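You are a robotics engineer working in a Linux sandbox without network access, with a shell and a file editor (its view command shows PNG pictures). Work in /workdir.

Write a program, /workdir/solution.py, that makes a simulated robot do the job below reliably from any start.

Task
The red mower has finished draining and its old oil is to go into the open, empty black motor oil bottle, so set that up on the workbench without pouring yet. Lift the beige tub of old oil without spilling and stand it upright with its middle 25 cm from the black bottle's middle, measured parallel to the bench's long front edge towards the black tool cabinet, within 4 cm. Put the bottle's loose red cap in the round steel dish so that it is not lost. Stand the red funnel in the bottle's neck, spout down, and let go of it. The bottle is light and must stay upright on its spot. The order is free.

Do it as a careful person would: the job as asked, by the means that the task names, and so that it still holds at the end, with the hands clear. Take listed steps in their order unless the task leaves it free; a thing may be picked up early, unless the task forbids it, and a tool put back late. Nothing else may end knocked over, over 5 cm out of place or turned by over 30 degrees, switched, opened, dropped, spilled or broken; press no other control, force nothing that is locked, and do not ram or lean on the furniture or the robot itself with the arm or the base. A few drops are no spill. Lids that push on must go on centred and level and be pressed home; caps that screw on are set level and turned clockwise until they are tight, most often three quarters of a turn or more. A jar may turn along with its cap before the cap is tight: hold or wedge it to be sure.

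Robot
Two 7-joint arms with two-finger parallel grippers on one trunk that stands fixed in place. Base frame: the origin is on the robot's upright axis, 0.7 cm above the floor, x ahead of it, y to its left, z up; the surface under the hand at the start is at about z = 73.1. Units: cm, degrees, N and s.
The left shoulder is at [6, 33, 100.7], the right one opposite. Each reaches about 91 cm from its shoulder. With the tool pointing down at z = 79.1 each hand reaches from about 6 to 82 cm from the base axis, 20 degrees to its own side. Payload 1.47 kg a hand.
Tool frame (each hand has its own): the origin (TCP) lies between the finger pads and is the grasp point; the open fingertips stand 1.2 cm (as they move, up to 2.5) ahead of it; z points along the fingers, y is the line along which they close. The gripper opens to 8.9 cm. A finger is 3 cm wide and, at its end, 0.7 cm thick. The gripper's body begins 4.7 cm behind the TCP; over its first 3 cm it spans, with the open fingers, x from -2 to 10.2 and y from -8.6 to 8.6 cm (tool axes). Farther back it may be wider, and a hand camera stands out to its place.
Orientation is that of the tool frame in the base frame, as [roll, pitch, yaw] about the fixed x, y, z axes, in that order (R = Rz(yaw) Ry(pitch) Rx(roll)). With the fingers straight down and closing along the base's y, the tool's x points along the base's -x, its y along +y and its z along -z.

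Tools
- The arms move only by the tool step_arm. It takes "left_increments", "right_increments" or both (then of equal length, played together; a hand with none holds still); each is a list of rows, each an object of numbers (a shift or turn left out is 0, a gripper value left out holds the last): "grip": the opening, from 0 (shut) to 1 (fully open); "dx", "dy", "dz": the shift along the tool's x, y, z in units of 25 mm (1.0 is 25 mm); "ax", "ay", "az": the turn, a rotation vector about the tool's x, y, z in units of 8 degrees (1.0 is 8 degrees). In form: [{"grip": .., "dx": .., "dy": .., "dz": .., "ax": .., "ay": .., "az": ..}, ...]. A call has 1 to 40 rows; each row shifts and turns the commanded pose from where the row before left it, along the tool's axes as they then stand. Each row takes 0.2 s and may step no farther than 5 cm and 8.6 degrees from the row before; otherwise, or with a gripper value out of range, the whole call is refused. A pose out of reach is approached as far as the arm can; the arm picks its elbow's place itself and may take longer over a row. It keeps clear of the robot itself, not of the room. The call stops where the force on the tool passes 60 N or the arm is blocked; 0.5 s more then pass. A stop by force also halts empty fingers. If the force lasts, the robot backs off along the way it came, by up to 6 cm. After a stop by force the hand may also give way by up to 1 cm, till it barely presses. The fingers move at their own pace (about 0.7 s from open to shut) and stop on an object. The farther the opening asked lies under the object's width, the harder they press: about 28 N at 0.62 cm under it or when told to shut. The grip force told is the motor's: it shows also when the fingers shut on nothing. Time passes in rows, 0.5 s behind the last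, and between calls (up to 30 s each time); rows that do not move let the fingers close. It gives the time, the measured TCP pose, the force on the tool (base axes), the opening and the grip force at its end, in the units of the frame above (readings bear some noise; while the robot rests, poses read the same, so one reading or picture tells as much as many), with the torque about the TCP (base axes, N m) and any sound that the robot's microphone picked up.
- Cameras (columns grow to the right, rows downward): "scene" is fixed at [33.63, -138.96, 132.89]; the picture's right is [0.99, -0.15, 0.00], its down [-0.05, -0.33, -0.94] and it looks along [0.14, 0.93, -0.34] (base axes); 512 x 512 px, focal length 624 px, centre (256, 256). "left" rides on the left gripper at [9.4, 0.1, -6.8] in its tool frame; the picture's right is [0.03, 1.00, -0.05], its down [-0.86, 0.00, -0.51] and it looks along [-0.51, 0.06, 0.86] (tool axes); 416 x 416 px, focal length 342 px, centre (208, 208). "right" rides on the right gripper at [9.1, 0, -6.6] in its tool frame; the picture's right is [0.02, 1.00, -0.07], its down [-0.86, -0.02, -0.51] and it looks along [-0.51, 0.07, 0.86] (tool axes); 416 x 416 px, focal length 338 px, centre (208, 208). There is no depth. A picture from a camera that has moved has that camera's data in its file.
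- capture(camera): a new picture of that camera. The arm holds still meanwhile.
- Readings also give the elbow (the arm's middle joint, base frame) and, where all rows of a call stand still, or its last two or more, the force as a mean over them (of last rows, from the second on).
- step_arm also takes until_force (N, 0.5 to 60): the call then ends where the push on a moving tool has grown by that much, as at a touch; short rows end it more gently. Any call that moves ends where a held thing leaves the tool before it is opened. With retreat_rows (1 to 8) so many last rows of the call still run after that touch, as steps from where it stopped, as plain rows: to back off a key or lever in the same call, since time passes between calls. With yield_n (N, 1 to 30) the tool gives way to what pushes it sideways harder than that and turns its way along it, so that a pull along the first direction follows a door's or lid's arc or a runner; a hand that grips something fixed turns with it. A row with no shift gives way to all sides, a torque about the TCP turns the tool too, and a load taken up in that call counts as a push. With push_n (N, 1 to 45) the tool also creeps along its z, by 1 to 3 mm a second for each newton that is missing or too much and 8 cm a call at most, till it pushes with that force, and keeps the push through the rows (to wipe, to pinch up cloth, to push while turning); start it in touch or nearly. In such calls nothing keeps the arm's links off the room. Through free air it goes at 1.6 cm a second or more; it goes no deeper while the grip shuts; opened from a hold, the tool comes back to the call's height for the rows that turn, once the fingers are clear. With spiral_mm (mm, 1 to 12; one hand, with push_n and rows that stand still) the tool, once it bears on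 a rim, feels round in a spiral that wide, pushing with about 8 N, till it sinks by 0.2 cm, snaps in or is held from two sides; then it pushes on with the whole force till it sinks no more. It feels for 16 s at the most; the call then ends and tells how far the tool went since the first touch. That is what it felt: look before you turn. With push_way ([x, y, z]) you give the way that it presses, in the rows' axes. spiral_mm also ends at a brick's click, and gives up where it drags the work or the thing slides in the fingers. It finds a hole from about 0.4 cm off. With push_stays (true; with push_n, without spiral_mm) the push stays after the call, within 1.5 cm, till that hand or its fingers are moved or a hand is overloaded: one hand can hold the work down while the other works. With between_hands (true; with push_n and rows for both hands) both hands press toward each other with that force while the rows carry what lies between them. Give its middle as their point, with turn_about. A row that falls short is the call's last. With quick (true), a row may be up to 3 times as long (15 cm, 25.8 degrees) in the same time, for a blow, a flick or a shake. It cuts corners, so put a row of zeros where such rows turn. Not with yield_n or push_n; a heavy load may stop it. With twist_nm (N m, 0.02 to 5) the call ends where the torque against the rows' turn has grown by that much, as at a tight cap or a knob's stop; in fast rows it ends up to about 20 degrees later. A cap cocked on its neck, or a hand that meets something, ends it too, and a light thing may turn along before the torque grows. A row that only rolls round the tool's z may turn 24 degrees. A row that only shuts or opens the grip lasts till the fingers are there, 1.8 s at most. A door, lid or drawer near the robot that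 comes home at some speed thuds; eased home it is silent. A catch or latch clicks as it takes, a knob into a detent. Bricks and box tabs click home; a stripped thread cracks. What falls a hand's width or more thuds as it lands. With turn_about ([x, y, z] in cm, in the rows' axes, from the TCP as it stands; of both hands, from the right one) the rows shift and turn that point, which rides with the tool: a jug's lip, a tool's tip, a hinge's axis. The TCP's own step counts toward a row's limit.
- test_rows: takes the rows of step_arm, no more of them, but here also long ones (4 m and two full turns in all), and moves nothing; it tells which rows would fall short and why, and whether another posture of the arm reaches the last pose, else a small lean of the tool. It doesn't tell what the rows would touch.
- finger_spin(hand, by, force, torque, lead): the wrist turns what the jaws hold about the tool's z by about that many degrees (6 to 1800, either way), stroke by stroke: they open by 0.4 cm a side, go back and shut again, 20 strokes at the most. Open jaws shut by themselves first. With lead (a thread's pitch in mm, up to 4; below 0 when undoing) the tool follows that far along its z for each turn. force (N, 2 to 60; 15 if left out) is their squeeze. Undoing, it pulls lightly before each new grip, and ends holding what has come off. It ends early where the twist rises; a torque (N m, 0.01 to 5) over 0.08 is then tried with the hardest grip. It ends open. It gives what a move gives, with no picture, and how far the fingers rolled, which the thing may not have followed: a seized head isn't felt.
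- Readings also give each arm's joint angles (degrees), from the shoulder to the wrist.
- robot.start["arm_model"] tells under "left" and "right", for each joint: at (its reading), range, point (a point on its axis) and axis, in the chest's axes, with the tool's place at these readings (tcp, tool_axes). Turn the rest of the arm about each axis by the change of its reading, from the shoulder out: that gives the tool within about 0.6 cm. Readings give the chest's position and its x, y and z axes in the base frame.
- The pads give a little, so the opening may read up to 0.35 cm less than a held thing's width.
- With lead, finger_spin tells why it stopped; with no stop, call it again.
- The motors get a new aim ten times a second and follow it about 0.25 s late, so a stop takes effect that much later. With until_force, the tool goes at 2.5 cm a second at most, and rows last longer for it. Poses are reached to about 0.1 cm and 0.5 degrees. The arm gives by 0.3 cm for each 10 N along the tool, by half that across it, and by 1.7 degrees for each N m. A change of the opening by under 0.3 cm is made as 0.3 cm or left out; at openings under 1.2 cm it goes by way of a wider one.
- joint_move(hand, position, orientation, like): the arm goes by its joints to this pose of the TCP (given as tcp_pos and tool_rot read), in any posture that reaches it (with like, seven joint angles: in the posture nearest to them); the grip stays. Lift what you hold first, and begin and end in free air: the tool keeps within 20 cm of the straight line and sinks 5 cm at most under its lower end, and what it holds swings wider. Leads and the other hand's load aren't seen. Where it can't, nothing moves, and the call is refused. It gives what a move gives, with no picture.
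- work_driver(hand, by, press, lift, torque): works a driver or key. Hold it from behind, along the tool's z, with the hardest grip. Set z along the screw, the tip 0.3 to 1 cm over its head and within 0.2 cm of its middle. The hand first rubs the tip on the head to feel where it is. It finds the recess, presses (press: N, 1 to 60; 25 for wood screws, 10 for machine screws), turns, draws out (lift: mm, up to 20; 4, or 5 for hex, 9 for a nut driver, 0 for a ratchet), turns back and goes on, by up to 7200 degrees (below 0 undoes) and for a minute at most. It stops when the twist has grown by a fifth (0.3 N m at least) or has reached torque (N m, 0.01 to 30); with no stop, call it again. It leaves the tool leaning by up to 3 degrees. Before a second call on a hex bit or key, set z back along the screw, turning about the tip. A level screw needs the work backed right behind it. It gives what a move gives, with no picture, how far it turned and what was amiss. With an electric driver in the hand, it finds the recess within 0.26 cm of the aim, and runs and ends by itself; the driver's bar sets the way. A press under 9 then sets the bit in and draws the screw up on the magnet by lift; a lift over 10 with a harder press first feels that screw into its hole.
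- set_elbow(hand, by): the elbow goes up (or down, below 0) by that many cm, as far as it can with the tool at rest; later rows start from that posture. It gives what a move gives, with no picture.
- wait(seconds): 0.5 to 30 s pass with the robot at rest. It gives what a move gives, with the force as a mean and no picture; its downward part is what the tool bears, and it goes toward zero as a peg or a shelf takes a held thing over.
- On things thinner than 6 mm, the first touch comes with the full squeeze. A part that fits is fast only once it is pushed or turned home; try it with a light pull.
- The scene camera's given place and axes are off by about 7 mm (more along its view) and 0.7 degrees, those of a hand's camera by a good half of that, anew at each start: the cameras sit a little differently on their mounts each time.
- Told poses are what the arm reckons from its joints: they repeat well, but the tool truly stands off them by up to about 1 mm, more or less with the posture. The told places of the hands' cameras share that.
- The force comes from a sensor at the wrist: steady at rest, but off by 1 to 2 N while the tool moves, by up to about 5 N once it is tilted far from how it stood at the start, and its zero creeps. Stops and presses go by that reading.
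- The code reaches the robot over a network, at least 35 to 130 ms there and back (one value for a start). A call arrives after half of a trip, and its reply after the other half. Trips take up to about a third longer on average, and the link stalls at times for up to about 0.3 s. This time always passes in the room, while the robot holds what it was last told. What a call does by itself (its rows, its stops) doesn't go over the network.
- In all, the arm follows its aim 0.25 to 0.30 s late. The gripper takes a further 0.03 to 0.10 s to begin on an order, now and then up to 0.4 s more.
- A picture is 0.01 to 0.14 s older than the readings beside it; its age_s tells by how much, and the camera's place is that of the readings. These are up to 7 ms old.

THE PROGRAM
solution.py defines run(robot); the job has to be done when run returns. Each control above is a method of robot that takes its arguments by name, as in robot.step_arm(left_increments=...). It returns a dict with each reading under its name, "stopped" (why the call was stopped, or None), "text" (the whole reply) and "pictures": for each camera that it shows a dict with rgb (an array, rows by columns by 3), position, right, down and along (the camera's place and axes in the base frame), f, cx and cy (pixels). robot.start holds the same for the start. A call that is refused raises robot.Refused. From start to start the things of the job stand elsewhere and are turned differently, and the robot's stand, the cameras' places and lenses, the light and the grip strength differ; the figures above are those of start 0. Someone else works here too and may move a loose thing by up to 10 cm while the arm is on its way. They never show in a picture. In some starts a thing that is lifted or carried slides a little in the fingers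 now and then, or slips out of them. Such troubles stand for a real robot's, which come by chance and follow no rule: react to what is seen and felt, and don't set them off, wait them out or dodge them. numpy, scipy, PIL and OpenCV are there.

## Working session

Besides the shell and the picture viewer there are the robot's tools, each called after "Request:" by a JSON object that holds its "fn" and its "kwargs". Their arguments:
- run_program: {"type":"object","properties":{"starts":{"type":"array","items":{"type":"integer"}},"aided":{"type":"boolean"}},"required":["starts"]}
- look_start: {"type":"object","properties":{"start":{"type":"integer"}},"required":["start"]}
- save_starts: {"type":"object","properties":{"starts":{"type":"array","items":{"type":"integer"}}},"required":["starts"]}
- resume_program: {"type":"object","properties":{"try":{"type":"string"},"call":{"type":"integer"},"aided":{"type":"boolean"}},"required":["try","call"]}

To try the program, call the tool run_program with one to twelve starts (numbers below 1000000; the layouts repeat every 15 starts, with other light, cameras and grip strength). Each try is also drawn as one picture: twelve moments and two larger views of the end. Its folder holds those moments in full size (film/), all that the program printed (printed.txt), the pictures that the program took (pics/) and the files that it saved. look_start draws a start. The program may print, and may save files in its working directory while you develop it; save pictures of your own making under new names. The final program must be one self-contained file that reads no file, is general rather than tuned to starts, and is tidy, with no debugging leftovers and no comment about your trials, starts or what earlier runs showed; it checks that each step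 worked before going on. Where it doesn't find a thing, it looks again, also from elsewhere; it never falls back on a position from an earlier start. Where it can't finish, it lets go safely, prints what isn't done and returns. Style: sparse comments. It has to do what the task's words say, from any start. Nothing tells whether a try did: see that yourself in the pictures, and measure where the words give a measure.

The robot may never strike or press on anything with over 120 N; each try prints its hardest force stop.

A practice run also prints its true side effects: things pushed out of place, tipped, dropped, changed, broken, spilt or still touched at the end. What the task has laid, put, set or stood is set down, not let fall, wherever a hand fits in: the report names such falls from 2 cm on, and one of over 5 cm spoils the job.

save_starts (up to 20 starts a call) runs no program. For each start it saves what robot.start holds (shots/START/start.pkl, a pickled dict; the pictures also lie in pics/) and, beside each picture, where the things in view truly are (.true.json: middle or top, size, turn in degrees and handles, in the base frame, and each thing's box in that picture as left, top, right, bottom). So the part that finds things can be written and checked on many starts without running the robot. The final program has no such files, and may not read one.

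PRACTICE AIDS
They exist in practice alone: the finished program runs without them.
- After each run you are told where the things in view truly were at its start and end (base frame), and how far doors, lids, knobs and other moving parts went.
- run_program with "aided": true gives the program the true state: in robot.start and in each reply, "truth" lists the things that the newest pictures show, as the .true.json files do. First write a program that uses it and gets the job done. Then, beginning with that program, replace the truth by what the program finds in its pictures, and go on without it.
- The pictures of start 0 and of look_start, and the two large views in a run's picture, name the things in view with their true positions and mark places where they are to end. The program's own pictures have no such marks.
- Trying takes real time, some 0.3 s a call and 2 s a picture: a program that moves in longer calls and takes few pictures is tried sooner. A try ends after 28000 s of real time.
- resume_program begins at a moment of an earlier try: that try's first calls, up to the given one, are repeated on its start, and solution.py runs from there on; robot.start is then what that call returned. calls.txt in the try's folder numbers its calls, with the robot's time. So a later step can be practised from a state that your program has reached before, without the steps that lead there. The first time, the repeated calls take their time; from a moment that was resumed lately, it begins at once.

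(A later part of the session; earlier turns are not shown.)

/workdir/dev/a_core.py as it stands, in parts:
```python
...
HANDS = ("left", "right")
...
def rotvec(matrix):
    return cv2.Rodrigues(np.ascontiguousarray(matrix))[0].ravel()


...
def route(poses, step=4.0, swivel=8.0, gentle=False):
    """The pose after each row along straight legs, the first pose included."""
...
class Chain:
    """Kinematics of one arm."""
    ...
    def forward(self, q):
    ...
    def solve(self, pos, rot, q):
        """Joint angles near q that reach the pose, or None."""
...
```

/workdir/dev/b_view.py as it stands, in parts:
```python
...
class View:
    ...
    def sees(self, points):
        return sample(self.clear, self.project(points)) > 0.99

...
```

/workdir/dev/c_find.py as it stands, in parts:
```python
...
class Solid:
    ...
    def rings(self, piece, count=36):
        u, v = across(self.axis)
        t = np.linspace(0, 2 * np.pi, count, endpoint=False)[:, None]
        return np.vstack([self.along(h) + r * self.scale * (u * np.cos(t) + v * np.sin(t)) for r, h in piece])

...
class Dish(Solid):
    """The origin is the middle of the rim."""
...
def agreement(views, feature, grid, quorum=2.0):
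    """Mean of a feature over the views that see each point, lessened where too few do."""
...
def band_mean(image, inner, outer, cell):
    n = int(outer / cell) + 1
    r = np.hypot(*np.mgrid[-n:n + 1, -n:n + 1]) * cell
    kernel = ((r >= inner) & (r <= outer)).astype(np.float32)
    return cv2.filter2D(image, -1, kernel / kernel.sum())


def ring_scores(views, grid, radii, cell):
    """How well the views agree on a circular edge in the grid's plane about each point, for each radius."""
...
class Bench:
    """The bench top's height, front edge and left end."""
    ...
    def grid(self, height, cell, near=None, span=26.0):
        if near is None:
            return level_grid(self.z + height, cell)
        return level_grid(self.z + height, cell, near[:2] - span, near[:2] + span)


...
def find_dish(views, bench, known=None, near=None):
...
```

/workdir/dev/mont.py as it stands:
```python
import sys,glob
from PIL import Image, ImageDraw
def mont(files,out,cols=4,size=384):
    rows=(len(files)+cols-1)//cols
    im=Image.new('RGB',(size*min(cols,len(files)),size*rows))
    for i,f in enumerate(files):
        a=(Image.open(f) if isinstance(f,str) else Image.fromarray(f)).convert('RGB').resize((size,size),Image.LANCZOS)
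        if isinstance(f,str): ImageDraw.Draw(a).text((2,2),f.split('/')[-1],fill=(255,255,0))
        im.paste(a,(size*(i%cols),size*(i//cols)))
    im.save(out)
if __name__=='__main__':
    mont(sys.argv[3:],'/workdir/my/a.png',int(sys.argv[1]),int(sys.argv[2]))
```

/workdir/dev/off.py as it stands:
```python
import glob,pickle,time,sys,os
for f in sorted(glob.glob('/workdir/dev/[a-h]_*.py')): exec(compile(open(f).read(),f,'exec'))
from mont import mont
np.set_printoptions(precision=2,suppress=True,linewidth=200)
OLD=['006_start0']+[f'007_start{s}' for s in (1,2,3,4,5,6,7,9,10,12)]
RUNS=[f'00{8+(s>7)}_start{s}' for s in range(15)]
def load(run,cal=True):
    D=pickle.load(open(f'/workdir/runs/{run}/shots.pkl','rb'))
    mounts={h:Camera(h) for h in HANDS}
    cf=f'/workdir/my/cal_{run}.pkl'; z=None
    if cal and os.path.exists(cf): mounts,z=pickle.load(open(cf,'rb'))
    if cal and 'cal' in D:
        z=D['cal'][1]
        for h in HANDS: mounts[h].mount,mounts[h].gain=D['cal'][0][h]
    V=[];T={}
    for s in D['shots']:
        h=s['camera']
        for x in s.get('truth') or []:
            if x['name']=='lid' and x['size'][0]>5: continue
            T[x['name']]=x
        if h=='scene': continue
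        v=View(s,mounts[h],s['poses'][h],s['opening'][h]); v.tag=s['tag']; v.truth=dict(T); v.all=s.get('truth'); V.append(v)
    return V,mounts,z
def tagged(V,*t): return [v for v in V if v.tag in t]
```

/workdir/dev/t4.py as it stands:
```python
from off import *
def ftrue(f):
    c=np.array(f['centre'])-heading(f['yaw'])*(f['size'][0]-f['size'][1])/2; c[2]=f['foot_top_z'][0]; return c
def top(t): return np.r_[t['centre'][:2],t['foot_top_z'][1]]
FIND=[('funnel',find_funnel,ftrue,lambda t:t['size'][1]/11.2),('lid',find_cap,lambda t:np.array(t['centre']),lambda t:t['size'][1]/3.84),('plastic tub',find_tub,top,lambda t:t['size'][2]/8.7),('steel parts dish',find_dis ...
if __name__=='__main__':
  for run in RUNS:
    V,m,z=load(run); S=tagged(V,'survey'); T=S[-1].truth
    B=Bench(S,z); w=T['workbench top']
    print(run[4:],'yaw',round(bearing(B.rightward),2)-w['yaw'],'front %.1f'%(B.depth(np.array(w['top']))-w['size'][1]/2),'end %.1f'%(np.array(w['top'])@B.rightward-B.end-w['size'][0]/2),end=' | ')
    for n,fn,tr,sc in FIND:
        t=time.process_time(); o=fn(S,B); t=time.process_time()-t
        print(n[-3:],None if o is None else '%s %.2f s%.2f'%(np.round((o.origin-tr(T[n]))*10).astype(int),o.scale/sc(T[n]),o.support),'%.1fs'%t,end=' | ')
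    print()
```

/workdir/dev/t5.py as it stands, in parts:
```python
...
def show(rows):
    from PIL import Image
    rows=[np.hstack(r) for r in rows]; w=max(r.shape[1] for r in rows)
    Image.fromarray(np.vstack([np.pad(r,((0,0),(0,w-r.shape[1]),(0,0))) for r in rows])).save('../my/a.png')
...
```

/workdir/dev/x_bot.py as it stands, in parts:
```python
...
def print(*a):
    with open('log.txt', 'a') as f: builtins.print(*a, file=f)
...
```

Request:
{"fn": "run_program", "kwargs": {"starts": [0,4], "aided": true}}

```text
start 0: the program ran to its end; ended at 199 s after 119 calls; force stops 0; side effects: none; picture: runs/010_start0/film.png
truly, at the start (base frame, cm): funnel middle [39.3, -40.2, 79.2], turned -25.0 degrees; motor oil bottle middle [47.8, -8.6, 84.0], turned -96.0 degrees; jack stand middle [90.0, 3.4, 85.0], turned -116.0 degrees; lid middle [33.5, 2.7, 74.2], turned -97.0 degrees; steel parts dish middle [37.7, 17.9, 75.2], turned 158.0 degrees; plastic tub middle [71.4, -25.9, 77.5], turned -112.0 degrees; workbench top top [55.2, -38.5, 73.1], turned -96.0 degrees; red mower front right wheel middle [84.7, -42.1, 114.6], turned to -0.0 degrees (shut 0.0, open 360.0); socket middle [53.3, -57.1, 74.6], turned -49.0 degrees
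truly, at the end (base frame, cm): funnel middle [40.3, -43.4, 75.5], turned -61.0 degrees; motor oil bottle middle [47.8, -8.6, 84.0], turned -96.0 degrees; jack stand middle [90.0, 3.4, 85.0], turned -116.0 degrees; lid middle [37.6, 17.6, 75.6], turned -97.0 degrees; steel parts dish middle [37.7, 17.9, 75.2], turned 158.0 degrees; plastic tub middle [71.4, -25.9, 77.5], turned -112.0 degrees; workbench top top [55.2, -38.5, 73.1], turned -96.0 degrees; socket middle [53.3, -57.1, 74.6], turned -49.0 degrees; ratchet middle [45.2, -69.7, 74.7], turned -66.0 degrees; spark plug socket middle [58.5, -62.9, 77.9], turned -130.0 degrees; extension bar middle [60.6, -74.0, 74.0], turned -99.0 degrees
truly, parts that move: red mower front right wheel turns from 0 (shut) to 360 (open) degrees: -0 at the start, -0 to -0 on the way, -0 at the end; red mower rear right wheel turns from 0 (shut) to 360 (open) degrees: -0 at the start, -0 to -0 on the way, -0 at the end; jack stand release lever turns from 0 (shut) to 48 (open) degrees: -0 at the start, -0 to -0 on the way, -0 at the end; jack stand post slides from 0 (shut) to 128 (open) mm: 25.3 at the start, 25.3 to 25.3 on the way, 25.3 at the end
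cap the dish was not found
funnel the funnel was not found
funnel the bottle was not found
funnel the bottle was not found
funnel the bottle was not found
funnel the bottle was not found
tub the tub was not found
tub the tub was not found
tub the tub was not found
tub the tub was not found
tub the tub was not found
Not done: the funnel does not stand in the bottle: the bottle was not found
Not done: the tub does not stand at its place: the tub was not found

start 4: the program ran to its end; ended at 268 s after 168 calls; force stops 0; side effects: none; picture: runs/010_start4/film.png
truly, at the start (base frame, cm): funnel middle [34.4, -17.5, 79.8], turned -167.0 degrees; motor oil bottle middle [42.6, -2.0, 84.6], turned -89.0 degrees; jack stand middle [85.5, 15.7, 85.6], turned -109.0 degrees; lid middle [28.8, 7.4, 74.7], turned -86.0 degrees; steel parts dish middle [51.9, 30.8, 75.7], turned -135.0 degrees; plastic tub middle [71.2, -16.5, 77.9], turned -107.0 degrees; workbench top top [55.7, -30.3, 73.7], turned -89.0 degrees; lid middle [62.2, -0.3, 90.5], turned 9.0 degrees; spray can middle [62.2, -0.3, 82.4], turned 9.0 degrees
truly, at the end (base frame, cm): funnel middle [38.1, -23.3, 76.1], turned -108.0 degrees; motor oil bottle middle [42.6, -2.0, 84.6], turned -89.0 degrees; jack stand middle [85.5, 15.7, 85.6], turned -109.0 degrees; lid middle [52.2, 30.4, 76.1], turned -79.0 degrees; steel parts dish middle [51.9, 30.7, 75.7], turned -135.0 degrees; plastic tub middle [71.2, -16.5, 77.9], turned -107.0 degrees; workbench top top [55.7, -30.3, 73.7], turned -89.0 degrees; paint can middle [35.1, -48.6, 81.4], turned -137.0 degrees; spray can middle [62.2, -0.3, 82.4], turned 9.0 degrees; lid middle [62.2, -0.3, 90.5], turned 9.0 degrees
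truly, parts that move: red mower rear right wheel turns from 0 (shut) to 360 (open) degrees: -0 at the start, -0 to -0 on the way, -0 at the end; jack stand post slides from 0 (shut) to 129 (open) mm: 25.4 at the start, 25.4 to 25.4 on the way, 25.4 at the end; jack stand release lever turns from 0 (shut) to 48 (open) degrees: -0 at the start, -0 to -0 on the way, -0 at the end; red mower front right wheel turns from 0 (shut) to 360 (open) degrees: -0 at the start, -0 to -0 on the way, -0 at the end; red mower trailing shield turns from 0 (shut) to 80 (open) degrees: -0 at the start, -0 to -0 on the way, -0 at the end
cap the dish was not found
cap the dish was not found
cap it slipped out of the fingers
cap there is no room to handle the cap
cap there is no room to handle the cap
funnel it slipped out of the fingers
funnel the funnel was not found
funnel the bottle was not found
funnel the bottle was not found
funnel the bottle was not found
tub the tub was not found
tub the tub was not found
tub the tub was not found
tub the tub was not found
tub the tub was not found
Not done: the cap is not in the dish: there is no room to handle the cap
Not done: the funnel does not stand in the bottle: the bottle was not found
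Not done: the tub does not stand at its place: the tub was not found
```

```bash
cd /workdir; sed -n '29,175p' runs/010_start0/log.txt | cut -c1-175 | grep -v "grip'"
```

```text
 27  35.4    ~ look r #12
 28  37.3    ~ joint r 0 [40.01, -45.96, 123.98] F [-0.1, -0.1, 0.1] o 8.87 q [-23, -15, -1, 87, 4, 106, 120]  
 29  37.3    ~ look r #13
 29  37.3   > take_stock .
 29  37.3    < note Neck([47.76 -8.5  93.61] [ 0. -0.  1.] k0.99 s0.98) 0.0s ('TRUE', [47.8, -8.6, 84.0], 0)
 29  37.3    < note Funnel([ 38.37 -39.66  73.21] [0. 0. 1.] k1.00 s0.91) 0.0s ('TRUE', [39.3, -40.2, 79.2], 0)
 29  37.3    < note Cap([33.46  2.82 74.29] [ 0. -0.  1.] k0.99 s0.98) 0.0s ('TRUE', [33.5, 2.7, 74.2], 0)
 29  37.3    < note Dish([38.   17.7  77.36] [0. 0. 1.] k1.01 s0.48) 0.0s ('TRUE', [37.7, 17.9, 75.2], 0)
 29  37.3    < note Tub([ 71.4  -25.73  81.85] [0. 0. 1.] k1.00 s0.89) 0.0s ('TRUE', [71.4, -25.9, 77.5], 0)
 29  37.3  > work
 29  37.3   > stow_cap
 29  37.3    > locate dish
 30  45.3     ~ step_ l 7 [47.04, 33.37, 103.55] F [-0.2, -0.3, -0.1] o 8.87 q [-10, -8, 4, 114, 10, 81, 51]  
 31  45.3     ~ look l #14
 32  47.6     ~ step_ l 8 [50.23, 17.69, 106.78] F [0.4, 0.1, -0.6] o 8.87 q [3, -2, 16, 103, 1, 80, 19]  
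 33  47.6     ~ look l #15
 33  47.6     < note Dish([38.1  18.1  77.36] [0. 0. 1.] k1.01 s0.50) 0.0s ('TRUE', [37.7, 17.9, 75.2], 0)
 33  47.6    > pick cap .
 33  47.6     > locate cap
 34  49.5      ~ step_ l 5 [51.44, 2.82, 100.63] F [-0.3, 0.4, 0.0] o 8.87 q [15, 24, 22, 79, -2, 88, 35]  
 35  49.5      ~ look l #16
 36  51.9      ~ step_ l 8 [39.63, -7.74, 103.61] F [0.1, 0.5, 0.0] o 8.87 q [20, 12, 34, 94, -6, 77, -5]  
 37  51.9      ~ look l #17
 37  51.9      < note Cap([33.44  2.78 74.26] [ 0. -0.  1.] k0.99 s0.93) 0.0s ('TRUE', [33.5, 2.7, 74.2], 0)
 37  51.9     > cap_grasp Cap([33.44  2.78 74.26] [ 0. -0.  1.] k0.99 s0.93)
 37  51.9     < cap_grasp Grasp(left [33.44  2.78 76.02] z[ 0.  0. -1.] then=False) 0.0s 
 39  55.7     ~ joint l 0 [33.46, 2.81, 91.24] F [0.2, -0.4, -0.3] o 6.48 q [42, -8, 5, 135, 1, 53, -93]  
 40  57.0     ~ step_ l 3 [33.41, 2.82, 83.97] F [-0.2, 0.3, 0.0] o 6.48 q [42, 0, 6, 140, 0, 40, -92]  
 41  57.0     ~ look l #18
 42  60.9     ~ step_ l 16 [33.47, 2.74, 76.01] F [0.1, 0.3, -0.2] o 6.48 q [47, 12, 1, 142, 0, 26, -92]  
 43  62.1    < pick Grasp(left [33.44  2.78 76.02] z[ 0.  0. -1.] then=False) 0.4s 
 43  62.1    > carry left holds Cap([33.38  2.75 74.26] [ 0. -0.  1.] k0.99 s0.00) [34.36  5.68 76.62] .
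 44  64.8     ~ step_ l 10 [34.39, 5.68, 79.0] F [0.0, 0.2, -0.6] o 3.84 q [44, 5, 0, 145, 0, 30, -96]  
 44  64.8    > carry left holds Cap([34.31  5.67 77.23] [-0.  0.  1.] k0.99 s0.00) [38.18 18.11 79.13] . .
 45  69.0     ~ step_ l 18 [38.18, 18.09, 81.66] F [0.2, 0.3, 0.1] o 3.84 q [34, -6, -10, 152, -2, 34, -114]  
 46  69.0    ~ look l #19
 46  69.0    > locate dish
 46  69.0     > look_round
 47  75.0      ~ joint r 0 [30.04, -13.95, 124.98] F [0.0, 0.3, 0.0] o 8.87 q [39, -19, -2, 88, 1, 114, -142]  
 48  75.9      ~ step_ r 1 [29.93, -14.03, 125.01] F [0.1, 0.4, -0.1] o 8.87 q [39, -20, -2, 88, 1, 114, -142]  
 49  75.9      ~ look r #20
 50  78.8      ~ step_ r 7 [53.91, -11.92, 119.04] F [0.2, 0.1, 0.1] o 8.87 q [32, 11, -9, 67, 0, 97, -154]  
 51  78.8      ~ look r #21
 52  82.0      ~ step_ r 8 [50.13, -21.95, 120.92] F [-0.3, 0.2, 0.2] o 8.87 q [28, 3, -15, 73, 1, 104, -102]  
 53  82.0      ~ look r #22
 54  84.0      ~ step_ r 6 [38.0, -34.04, 124.06] F [-0.2, 0.2, 0.1] o 8.87 q [21, -21, -15, 91, -6, 110, -70]  
 55  84.0      ~ look r #23
 56  86.7      ~ step_ r 10 [46.04, -26.01, 121.93] F [0.0, -0.3, 0.0] o 8.87 q [11, -16, 0, 94, -2, 92, 11]  
 57  86.7      ~ look r #24
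 58  89.8      ~ step_ r 11 [49.95, -39.97, 122.03] F [0.0, 0.2, 0.0] o 8.87 q [-3, 3, -8, 71, 4, 107, 72]  
 59  89.8      ~ look r #25
 60  92.1      ~ step_ r 8 [40.0, -45.97, 123.96] F [0.1, -0.1, 0.2] o 8.87 q [-11, -16, -10, 87, 2, 105, 122]  
 61  92.1      ~ look r #26
 61  92.1     FAILED locate the dish was not found
 61  92.1   > let_go cap
 61  92.1    > put_aside left holds Cap([38.09 18.06 79.89] [-0.  0.  1.] k0.99 s0.00) cap
 62  96.6     ~ step_ l 17 [44.15, 30.11, 80.02] F [-0.2, 0.2, 0.1] o 3.84 q [24, 2, -20, 147, 1, 32, -136]  
 62  96.6     > set_down left holds Cap([44.07 30.11 78.25] [ 0. -0.  1.] k0.99 s0.00) 3.99 3
 63 100.3      ~ step_ l 16 [44.17, 30.07, 76.03] F [0.3, 0.0, 0.0] o 3.84 q [23, 9, -18, 147, 7, 24, -141] STOP stopped in row 16 (left hand): the force on the tool changed b
 63 100.3     > release left holds Cap([44.09 30.07 74.26] [ 0. -0.  1.] k0.99 s0.00) cap 6.34
 63 100.3      < note Cap([44.09 30.07 74.26] [ 0. -0.  1.] k0.99 s0.00) 0.0s ('TRUE', [38.2, 18.1, 79.8], 0)
 65 103.4      ~ step_ l 6 [44.11, 30.13, 84.02] F [-0.1, 0.2, 0.0] o 6.33 q [23, -5, -19, 145, -2, 39, -134]  
 65 103.4   > stow_cap
 65 103.4    > locate dish
 66 105.8     ~ step_ l 8 [36.78, 15.94, 109.11] F [-0.1, -0.2, -0.5] o 6.33 q [28, -23, -9, 120, 14, 86, -102]  
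 68 107.0     ~ look l #27
 69 109.2     ~ step_ l 6 [22.44, 9.08, 103.66] F [-0.1, -0.3, -0.5] o 8.87 q [40, -40, 18, 139, 0, 78, -95]  
 70 109.2     ~ look l #28
 70 109.2     < note Dish([37.6  17.6  77.36] [0. 0. 1.] k1.01 s0.51) 0.0s ('TRUE', [37.7, 17.9, 75.2], 0)
 70 109.2    > pick cap .
 70 109.2     > locate cap
 71 111.0      ~ step_ l 4 [28.48, 21.1, 100.37] F [-0.1, -0.4, -0.5] o 8.87 q [35, -51, 1, 152, -10, 74, -111]  
 72 111.0      ~ look l #29
 73 112.9      ~ step_ l 6 [42.92, 27.84, 106.22] F [-0.7, -0.2, -0.1] o 8.87 q [29, -16, -27, 116, 9, 86, -118]  
 74 112.9      ~ look l #30
 74 112.9      < note Cap([44.07 30.11 74.26] [ 0. -0.  1.] k0.99 s1.00) 0.0s ('TRUE', [44.2, 30.1, 74.2], 0)
 74 112.9     > cap_grasp Cap([44.07 30.11 74.26] [ 0. -0.  1.] k0.99 s1.00)
 74 112.9     < cap_grasp Grasp(left [44.07 30.11 76.02] z[ 0.  0. -1.] then=False) 0.1s 
 76 115.6     ~ joint l 0 [43.99, 30.07, 91.22] F [-0.2, 0.0, -0.2] o 6.48 q [5, -13, 0, 140, 0, 53, -115]  
 77 116.8     ~ step_ l 3 [44.15, 30.14, 84.03] F [-0.4, 0.3, -0.1] o 6.48 q [5, -4, -1, 145, 0, 39, -116]  
 78 116.8     ~ look l #31
 79 121.0     ~ step_ l 17 [44.17, 30.09, 76.03] F [-0.1, 0.0, -0.1] o 6.48 q [5, 9, -1, 147, 0, 24, -115]  
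 80 122.4    < pick Grasp(left [44.07 30.11 76.02] z[ 0.  0. -1.] then=False) 0.4s 
 80 122.4    > carry left holds Cap([44.07 30.08 74.26] [ 0. -0.  1.] k0.99 s0.00) [37.69 17.61 79.14] . .
 81 127.3     ~ step_ l 21 [37.66, 17.63, 81.71] F [-0.1, 0.3, -0.2] o 3.8 q [15, -6, 11, 152, 2, 34, -95]  
 82 127.3    ~ look l #32
 82 127.3    > locate dish
 83 130.9     ~ step_ r 13 [37.53, -0.4, 103.57] F [-0.2, -0.3, 0.0] o 8.87 q [12, -13, 27, 120, 17, 65, 123]  
 84 130.9     ~ look r #33
 85 132.2     ~ step_ r 2 [37.65, -0.48, 111.17] F [-0.1, 0.1, -0.4] o 8.87 q [11, -13, 26, 108, 15, 77, 125]  
 86 138.2     ~ joint r 0 [22.03, 8.64, 125.22] F [0.0, -0.4, 0.2] o 8.87 q [65, -5, 8, 77, -8, 98, -139]  
 87 140.0     ~ step_ r 6 [21.92, 8.45, 103.63] F [-0.2, -0.6, 0.1] o 8.87 q [64, -14, 8, 122, -7, 63, -135]  
 88 140.0     ~ look r #34
 88 140.0     < note Dish([37.7  17.7  77.36] [0. 0. 1.] k1.01 s0.27) 0.0s ('TRUE', [37.7, 17.9, 75.2], 0)
 88 140.0    > set_down left holds Cap([37.57 17.63 79.93] [ 0. -0.  1.] k0.99 s0.00) 4.25 3
 89 144.0     ~ step_ l 17 [37.65, 17.61, 77.4] F [-0.2, 0.4, 0.1] o 3.8 q [15, 2, 11, 153, -1, 25, -93] STOP stopped in row 17 (left hand): the force on the tool changed by a
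 89 144.0    > release left holds Cap([37.56 17.6  75.62] [ 0. -0.  1.] k0.99 s0.00) cap 5.30 12
 89 144.0     < note Cap([37.56 17.6  75.62] [ 0. -0.  1.] k0.99 s0.00) 0.0s ('TRUE', [37.7, 17.6, 79.9], 0)
 91 147.3     ~ step_ l 8 [37.64, 17.68, 89.39] F [-0.2, 0.4, -0.6] o 5.28 q [16, -17, 10, 147, 4, 50, -97]  
 91 147.3   > cap_stowed
 92 153.2    ~ joint r 0 [40.03, -45.91, 123.99] F [0.0, -0.1, 0.0] o 8.87 q [-23, -15, -1, 87, 4, 105, 120]  
 93 154.0    ~ step_ r 1 [39.98, -46.03, 124.02] F [0.0, -0.1, 0.1] o 8.87 q [-23, -15, -1, 87, 4, 105, 119]  
 94 155.7    ~ step_ l 5 [37.78, 16.57, 103.23] F [-0.3, 0.2, 0.0] o 5.28 q [14, -29, 3, 136, 20, 69, -81]  
 96 156.9    ~ look l #35
 97 160.1    ~ step_ l 12 [28.52, 17.62, 101.63] F [0.1, 0.0, 0.1] o 8.87 q [33, -41, 1, 144, 1, 78, -146]  
 98 160.1    ~ look l #36
 98 160.1    < note Dish([37.2  18.1  77.36] [0. 0. 1.] k1.01 s0.53) 0.0s ('TRUE', [37.7, 17.9, 75.2], 0)
 98 160.1    < note Cap([37.2  16.9  76.12] [ 0. -0.  1.] k0.99 s0.00) 0.0s ('TRUE', [37.6, 17.6, 75.6], 0)
 98 160.1   < cap_stowed True 0.2s 
 98 160.1   > seat_funnel
 98 160.1    > locate bottle
 99 165.7     ~ joint l 0 [42.04, 45.99, 123.97] F [0.1, 0.0, -0.1] o 8.87 q [-20, -9, 0, 80, 0, 108, 75]  
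100 166.5     ~ step_ l 1 [41.93, 46.01, 124.07] F [0.0, 0.4, -0.5] o 8.87 q [-20, -9, 0, 80, 0, 109, 75]  
101 168.6     ~ step_ r 7 [47.73, -26.49, 119.95] F [-0.1, -0.7, 0.0] o 8.87 q [-9, -7, 9, 86, 14, 100, 92]  
102 168.6     ~ look r #37
103 170.5     ~ step_ r 6 [49.02, -10.66, 125.35] F [-0.3, 0.4, 0.3] o 8.87 q [20, 19, 29, 46, -30, 120, 94]  
104 170.5     ~ look r #38
104 170.5     < note Neck([47.74 -8.39 93.61] [0. 0. 1.] k0.99 s1.00) 0.0s ('TRUE', [47.8, -8.6, 84.0], 0)
104 170.5    > pick funnel .
104 170.5     > locate funnel
105 173.1      ~ joint r 0 [36.19, -40.93, 107.95] F [-0.3, 0.6, -0.3] o 8.87 q [-9, -20, 3, 118, -10, 97, 143]  
106 173.9      ~ step_ r 1 [36.23, -40.86, 107.95] F [-0.2, 0.7, -0.2] o 8.87 q [-9, -20, 3, 118, -10, 97, 143]  
107 173.9      ~ look r #39
108 175.7      ~ step_ r 5 [22.81, -48.65, 102.36] F [0.0, -0.6, 0.2] o 8.87 q [-16, -61, -25, 149, -11, 83, 120]  
109 175.7      ~ look r #40
109 175.7      < note Funnel([ 38.45 -39.74  73.2 ] [-0. -0.  1.] k1.00 s0.91) 0.0s ('TRUE', [39.3, -40.2, 79.2], 0)
109 175.7     > funnel_grasp Funnel([ 38.45 -39.74  73.2 ] [-0. -0.  1.] k1.00 s0.91)
109 175.7      > spout_grasp Funnel([ 38.45 -39.74  73.2 ] [-0. -0.  1.] k1.00 s0.91)
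109 175.7      < spout_grasp Grasp(right [ 38.93 -39.34  83.59] z[-0.6  -0.51 -0.62] then=True) 0.3s 
109 175.7     < funnel_grasp Grasp(right [ 38.93 -39.34  83.59] z[-0.6  -0.51 -0.62] then=True) 0.3s 
111 181.8     ~ joint r 0 [43.69, -35.33, 91.23] F [-0.6, 2.2, -0.2] o 5.0 q [10, 22, 2, 103, -23, 102, -23]  
112 182.8     ~ step_ r 2 [43.85, -35.25, 88.51] F [-0.2, 2.4, 0.1] o 5.0 q [10, 25, 2, 104, -23, 98, -21]  
113 182.8     ~ look r #41
114 186.9     ~ step_ r 17 [38.79, -39.19, 83.66] F [-0.2, 2.3, -0.1] o 5.0 q [7, 21, 0, 120, -25, 86, -20]  
115 188.2    < pick Grasp(right [ 38.93 -39.34  83.59] z[-0.6  -0.51 -0.62] then=True) 0.7s 
116 193.3    ~ step_ r 22 [35.41, -43.64, 79.87] F [0.2, -1.7, 0.5] o 1.77 q [34, -45, -95, 167, 19, 19, -117]  
116 193.3    > set_down right holds Funnel([ 43.34 -37.08  81.82] [-0.74 -0.63 -0.24] k1.00 s0.00) tip [ 34.33 -44.69  78.94] 3.00 3
```

```bash
cd /workdir && sed -n '176,186p' runs/010_start0/log.txt | cut -c1-175; echo; grep -n -B4 -A7 "FAILED.*slipped" runs/010_start4/log.txt | cut -c1-200;  grep -B3 "FAILED.*no room" runs/010_start4/log.txt | cut -c1-200 | head -4; python3 -c "
import pickle
d=pickle.load(open('runs/010_start0/shots.pkl','rb'))['start']
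print(d['text'][-900:])"; sed -n '114,118p' runs/010_start0/calls.txt | cut -c1-300
```

```text
117 196.3     ~ step_ r 12 [35.42, -43.66, 76.23] F [0.0, -1.7, 2.0] o 1.77 q [44, -49, -108, 165, 18, 13, -122]  
117 196.3    > release right holds Funnel([ 43.35 -37.11  78.23] [-0.74 -0.63 -0.24] k1.00 s0.00) tip [ 34.35 -44.71  75.29] funnel 4.50
117 196.3     < note Funnel([ 43.35 -37.11  78.23] [-0.74 -0.63 -0.24] k1.00 s0.00) 0.0s ('TRUE', [39.3, -40.2, 79.2], 0)
118 197.3     ~ step_ r {'grip': 0.5056179775280899} [35.42, -43.66, 76.23] F [0.3, -1.7, 0.9] o 4.52 q [44, -49, -108, 165, 18, 13, -122]  {'left_mean force': [0.08, 0.44, -0
119 199.1     ~ step_ r 6 [30.56, -47.7, 81.14] F [0.2, -1.5, 0.8] o 4.52 q [17, -41, -90, 165, 14, 34, -119]  
119 199.1    > pick funnel .
119 199.1     > locate funnel
119 199.1      > look_round
119 199.1      FAILED locate the funnel was not found
119 199.1   > let_go funnel
119 199.1   > seat_funnel

170-114 191.5     ~ step_ l 19 [51.99, 30.94, 82.41] F [-0.4, -0.2, -0.1] o 3.84 q [-9, 11, 11, 130, -3, 40, 5]  
171-115 191.5    ~ look l #45
172-115 191.5    > set_down left holds Cap([52.1  30.92 80.62] [0. 0. 1.] k0.99 s0.00) 4.22 3
173-116 194.2     ~ step_ l 17 [52.04, 30.87, 79.65] F [-0.2, 0.2, 0.3] o 0.0 q [-11, 15, 14, 130, -6, 36, 7] STOP stopped in row 10 (left hand): the held thing left the tool; the commanded pose is no
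174:116 194.2     FAILED set_down it slipped out of the fingers
175-116 194.2   > let_go cap
176-116 194.2   > stow_cap
177-116 194.2    > locate dish
178-117 196.8     ~ step_ l 8 [54.6, 30.9, 109.87] F [-0.1, 0.3, -0.3] o 0.0 q [-11, -13, 13, 114, 3, 60, 1]  
179-118 198.2     ~ step_ l {'grip': 1.0} [54.59, 30.91, 109.87] F [0.0, 0.3, -0.7] o 8.88 q [-11, -13, 13, 114, 3, 60, 1]  {'left_mean force': [-0.07, 0.32, -0.6], 'right_mean force': [0.35, -0.13, 0
180-119 198.2     ~ look l #46
181-120 200.7     ~ step_ l 9 [61.12, 46.45, 104.31] F [-0.3, -0.3, 0.7] o 8.88 q [-20, 28, 4, 66, 7, 95, 43]  
--
234-147 233.4     ~ step_ r 16 [35.81, -17.92, 84.53] F [0.5, -0.2, 0.7] o 5.0 q [9, 15, -5, 128, 34, 82, 25]  
235-148 234.7     ~ step_ r {'grip': 0.0} [35.82, -17.9, 84.47] F [0.5, -0.5, 0.7] o 1.72 q [9, 15, -5, 128, 35, 82, 24]  {'left_mean force': [-0.3, -0.16, 0.07], 'right_mean force': [0.4, -0.32, 1.01
236-148 234.7    < pick Grasp(right [ 35.87 -17.71  84.35] z[-0.6   0.51 -0.62] then=True) 0.5s 
237-149 236.6    ~ step_ r 22 [34.72, -17.32, 89.06] F [0.3, -0.4, 0.4] o 0.0 q [15, -10, 0, 141, 23, 66, 43] STOP stopped in row 8 (right hand): the held thing left the tool; the commanded pose is no
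238:149 236.6    FAILED seat_funnel it slipped out of the fingers
239-149 236.6   > let_go funnel
240-149 236.6   > seat_funnel
241-149 236.6    > locate bottle
242-150 239.3     ~ step_ r 9 [42.66, -20.04, 120.74] F [0.1, -0.2, 0.3] o 0.0 q [5, -15, 5, 94, 14, 99, 103]  
243-151 240.7     ~ step_ r {'grip': 1.0} [42.62, -20.06, 120.68] F [0.2, -0.4, 0.7] o 8.88 q [5, -15, 5, 94, 14, 98, 102]  {'left_mean force': [-0.3, 0.15, -0.23], 'right_mean force': [0.14, -0.36, 0
244-152 240.7     ~ look r #59
245-153 243.3     ~ step_ r 9 [44.68, -3.19, 126.23] F [0.0, -0.6, 0.7] o 8.88 q [26, 11, 27, 57, -24, 109, 74]  
125 203.9      ~ look l #49
125 203.9      < note Cap([52.04 30.24 75.85] [0.49 0.87 0.05] k0.99 s0.83) 0.0s ('TRUE', [52.2, 30.4, 76.1], 0)
125 203.9     > cap_grasp Cap([52.04 30.24 75.85] [0.49 0.87 0.05] k0.99 s0.83)
125 203.9     FAILED pick there is no room to handle the cap
time_s: 0.0
left_tcp_pos: [31.97, 2.5, 113.9]
left_tool_rot: [-180.0, 0.0, -180.0]
left_force: [0.0, 0.0, 0.0]
left_moment: [0.0, 0.0, 0.0]
left_opening: 8.87
left_grip_force: 0.0
left_joint angles: [40.8, -13.6, 7.4, 102.8, 1.7, 90.7, -132.0]
left_elbow: [4.19, 33.69, 130.42]
right_tcp_pos: [42.14, -47.53, 116.96]
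right_tool_rot: [-180.0, 0.0, -179.9]
right_force: [0.0, 0.0, 0.0]
right_moment: [0.0, 0.0, 0.0]
right_opening: 8.87
right_grip_force: 0.0
right_joint angles: [-59.0, -16.5, 29.4, 97.8, 8.0, 96.6, 150.3]
right_elbow: [6.2, -28.31, 130.09]
chest position: [-0.01, 0.01, 100.7]
chest axes: [[1.0, 0.0003, 0.0], [-0.0003, 1.0, 0.0], [0.0, 0.0, 1.0]]
114 186.9 s step_arm
115 188.2 s step_arm
116 193.3 s step_arm
117 196.3 s step_arm
118 197.3 s step_arm
```

```bash
cd /workdir/dev && cat > t16.py <<'EOF'
from off import *
import re
def moves(runs):
    M=[]
    for run in runs:
        st=pickle.load(open(f'{run}/shots.pkl','rb'))['start']; C={h[0]:Chain(st,h) for h in HANDS}; last={}
        for l in open(f'{run}/log.txt'):
            m=re.search(r'~ (step_|joint) (.) (\S+) .* q (\[[^\]]*\])',l)
            if not m: continue
            h=m[2]; q=np.array(eval(m[4]),float)
            if m[1]=='step_' and m[3].isdigit() and h in last and np.abs(q-last[h]).max()>10: M.append((C[h],last[h],q,int(m[3])))
            last[h]=q
    return M
def follow(C,q0,q1,w):
    q=q0.copy()
    for pos,rot in route([C.forward(q0)[:2],C.forward(q1)[:2]],1.5,4)[1:]:
        for _ in range(2):
            p,r,points,axes=C.forward(q)
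            e=np.r_[(pos-p)/30,rotvec(rot@r.T)]
            J=np.vstack([np.cross(axes,p-points).T/30,axes.T])*w
            q=q+np.degrees(w*(J.T@np.linalg.solve(J@J.T+1e-4*np.eye(6),e)))
    return q
if __name__=='__main__':
    M=moves(glob.glob('../runs/010_*'))
    for w3 in (0.25,0.5,1):
        w=np.array([1,1,w3,1,1,1,1]); E=np.array([np.abs(follow(C,a,b,w)-b).max() for C,a,b,n in M]); print(w3,len(E),np.percentile(E,[50,75,90,100]))
    for (C,a,b,n),e in zip(M,E):
        if e>5: print(a,b,np.round(follow(C,a,b,w)),n)
EOF
python3 t16.py
```

```text
0.25 93 [ 6.03 10.77 19.19 88.35]
0.5 93 [ 3.89  6.85 12.66 71.12]
1 93 [ 0.56  0.7   1.19 35.93]
[  9.  17.  -7. 125.  34.  84.  23.] [-17.   3.  70. 156. -72.  59. 154.] [  5.   1.  48. 156. -71.  57. 153.] 22
[  7.  21.   0. 120. -25.  86. -20.] [  34.  -45.  -95.  167.   19.   19. -117.] [  37.  -27.  -89.  163.   55.   30. -142.] 22
```

```bash
cd /workdir/dev && cat > sh.py <<'EOF'
from t5 import *
# usage: sh.py size run:idx,idx ...
n=int(sys.argv[1]); ims=[]
for a in sys.argv[2:]:
    run,idx=a.split(':'); V,m,z=load(run)
    for i in idx.split(','):
        im=cv2.resize((np.clip(V[int(i)].rgb*V[int(i)].camera.gain/255,0,1)**0.7*255).astype(np.uint8),(n,n),interpolation=cv2.INTER_AREA)
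        cv2.putText(im,run[9:]+'#'+i,(2,12),0,0.4,(255,255,0)); ims.append(im)
k=1250//n; show([ims[i:i+k] for i in range(0,len(ims),k)])
EOF
python3 sh.py 250 010_start0:18,19,32,35,41 010_start4:45,48,49,58,59
```

```text
(no output)
```

View /workdir/my/a.png

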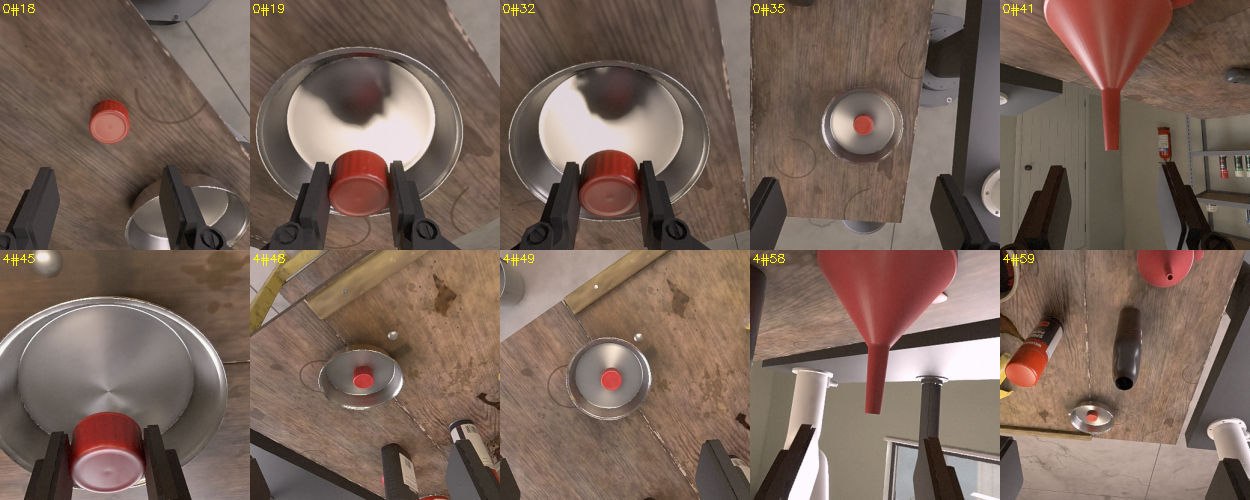

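```bash
cd /workdir/dev && cat > t17.py <<'EOF'
from t5 import *
for run in ('010_start0','010_start4'):
    V,m,z=load(run); S=tagged(V,'survey'); B=Bench(S,z); D=find_dish(S,B)
    for i,v in enumerate(V):
        if v.sees(D.rings(((6,0),))).mean()>0.6:
            steel = band_mean(agreement([v], "neutral", B.grid(2.5, 0.3, D.origin)), 0, 5.5, 0.3)
            fo = band_mean(agreement([v], "foreign", B.grid(2.5, 0.3, D.origin)), 0, 5.5, 0.3)
            ba = band_mean(agreement([v], "bare", B.grid(2.5, 0.3, D.origin)), 0, 5.5, 0.3)
            g=B.grid(Dish.height*D.scale,0.3,D.origin); r=ring_scores([v],g,Dish.radius*D.scale+np.array([-.5,-.1]),0.3).max(0)
            k=np.unravel_index(r.argmax(),r.shape); far=np.linalg.norm(g-D.origin,axis=-1)>3
            print(i,v.tag[:6],'%.2f %.2f %.2f'%(steel[87,87],fo[87,87],ba[87,87]),'ring %.2f'%r.max(),'%.1f'%np.linalg.norm(g[k]-D.origin),'2nd %.2f'%r[far].max(),end=' | ')
    print()
EOF
python3 t17.py
```

```text
0 survey 1.00 1.00 0.00 ring 0.60 0.2 2nd 0.37 | 2 survey 0.73 0.69 0.00 ring 0.35 0.4 2nd 0.15 | 3 survey 0.99 0.94 0.00 ring 0.46 0.3 2nd 0.21 | 4 survey 1.00 1.00 0.00 ring 0.51 0.1 2nd 0.30 | 6 survey 0.97 0.54 0.00 ring 0.46 0.4 2nd 0.27 | 7 survey 0.91 0.99 0.00 ring 0.53 0.2 2nd 0.41 | 12 survey 0.75 0.41 0.00 ring 0.39 0.5 2nd 0.27 | 14 locate 0.95 0.31 0.00 ring 0.46 0.4 2nd 0.26 | 15 locate 0.99 0.68 0.00 ring 0.59 0.1 2nd 0.22 | 16 locate 0.89 0.51 0.00 ring 0.43 0.2 2nd 0.25 | 17 locate 0.88 0.33 0.00 ring 0.41 0.5 2nd 0.31 | 19 stow_c 0.41 0.65 0.04 ring 0.23 0.6 2nd 0.11 | 20 look_r 0.61 0.75 0.05 ring 0.34 29.4 2nd 0.34 | 25 look_r 0.58 0.26 0.02 ring 0.30 0.1 2nd 0.23 | 27 locate 0.81 0.70 0.00 ring 0.51 1.3 2nd 0.24 | 28 locate 0.66 0.80 0.00 ring 0.52 0.2 2nd 0.36 | 29 locate 0.69 0.75 0.00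 ring 0.55 0.2 2nd 0.32 | 30 locate 0.96 0.87 0.00 ring 0.53 0.5 2nd 0.20 | 32 stow_c 0.39 0.63 0.02 ring 0.22 1.1 2nd 0.15 | 33 locate 0.55 0.52 0.04 ring 0.33 0.3 2nd 0.27 | 34 locate 0.52 0.68 0.05 ring 0.34 0.5 2nd 0.27 | 35 cap_st 0.74 0.62 0.00 ring 0.52 0.9 2nd 0.21 | 36 cap_st 0.51 0.68 0.02 ring 0.57 0.3 2nd 0.36 | 37 locate 0.38 0.35 0.07 ring 0.39 0.5 2nd 0.30 | 38 locate 0.71 0.58 0.00 ring 0.55 0.4 2nd 0.27 | 
0 survey 0.79 0.92 0.00 ring 0.53 0.2 2nd 0.41 | 2 survey 0.99 1.00 0.00 ring 0.65 0.3 2nd 0.38 | 3 survey 1.00 1.00 0.00 ring 0.62 0.8 2nd 0.26 | 4 survey 0.89 0.80 0.00 ring 0.63 0.5 2nd 0.24 | 6 survey 0.92 0.76 -0.00 ring 0.48 0.4 2nd 0.25 | 12 survey 0.55 0.27 0.00 ring 0.37 0.9 2nd 0.34 | 14 locate 0.82 0.27 0.00 ring 0.40 1.3 2nd 0.28 | 15 locate 0.92 0.83 0.00 ring 0.52 0.5 2nd 0.21 | 25 look_r 0.49 0.25 0.00 ring 0.32 0.4 2nd 0.28 | 27 locate 0.82 0.93 -0.00 ring 0.57 0.3 2nd 0.44 | 28 locate 0.84 0.94 0.00 ring 0.58 0.5 2nd 0.48 | 29 locate 0.88 0.96 0.00 ring 0.50 0.5 2nd 0.41 | 30 locate 0.69 0.57 0.00 ring 0.49 0.5 2nd 0.38 | 32 stow_c 0.63 0.74 0.00 ring 0.22 0.4 2nd 0.07 | 38 look_r 0.48 0.24 0.00 ring 0.29 0.4 2nd 0.26 | 40 locate 0.97 0.92 0.00 ring 0.55 0.2 2nd 0.19 | 41 locate 0.92 0.57 0.00 ring 0.48 1.1 2nd 0.25 | 42 locate 0.98 0.86 0.00 ring 0.53 0.4 2nd 0.23 | 43 locate 0.97 0.92 0.00 ring 0.57 0.5 2nd 0.20 | 45 stow_c 0.64 0.73 0.00 ring 0.22 0.4 2nd 0.07 | 46 locate 0.80 0.86 0.00 ring 0.55 0.2 2nd 0.19 | 47 locate 0.54 0.42 0.07 ring 0.52 1.1 2nd 0.26 | 48 locate 0.53 0.40 0.08 ring 0.49 1.1 2nd 0.24 | 49 locate 0.77 0.78 0.00 ring 0.57 0.5 2nd 0.17 | 50 locate 0.77 0.78 0.00 ring 0.56 0.5 2nd 0.16 | 51 locate 0.53 0.52 0.09 ring 0.44 1.0 2nd 0.23 | 52 locate 0.51 0.48 0.11 ring 0.43 1.0 2nd 0.24 | 53 locate 0.79 0.81 0.00 ring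 0.54 0.3 2nd 0.15 | 54 locate 0.34 0.37 0.05 ring 0.44 0.4 2nd 0.39 | 59 locate 0.33 0.37 0.04 ring 0.42 0.7 2nd 0.38 | 
```

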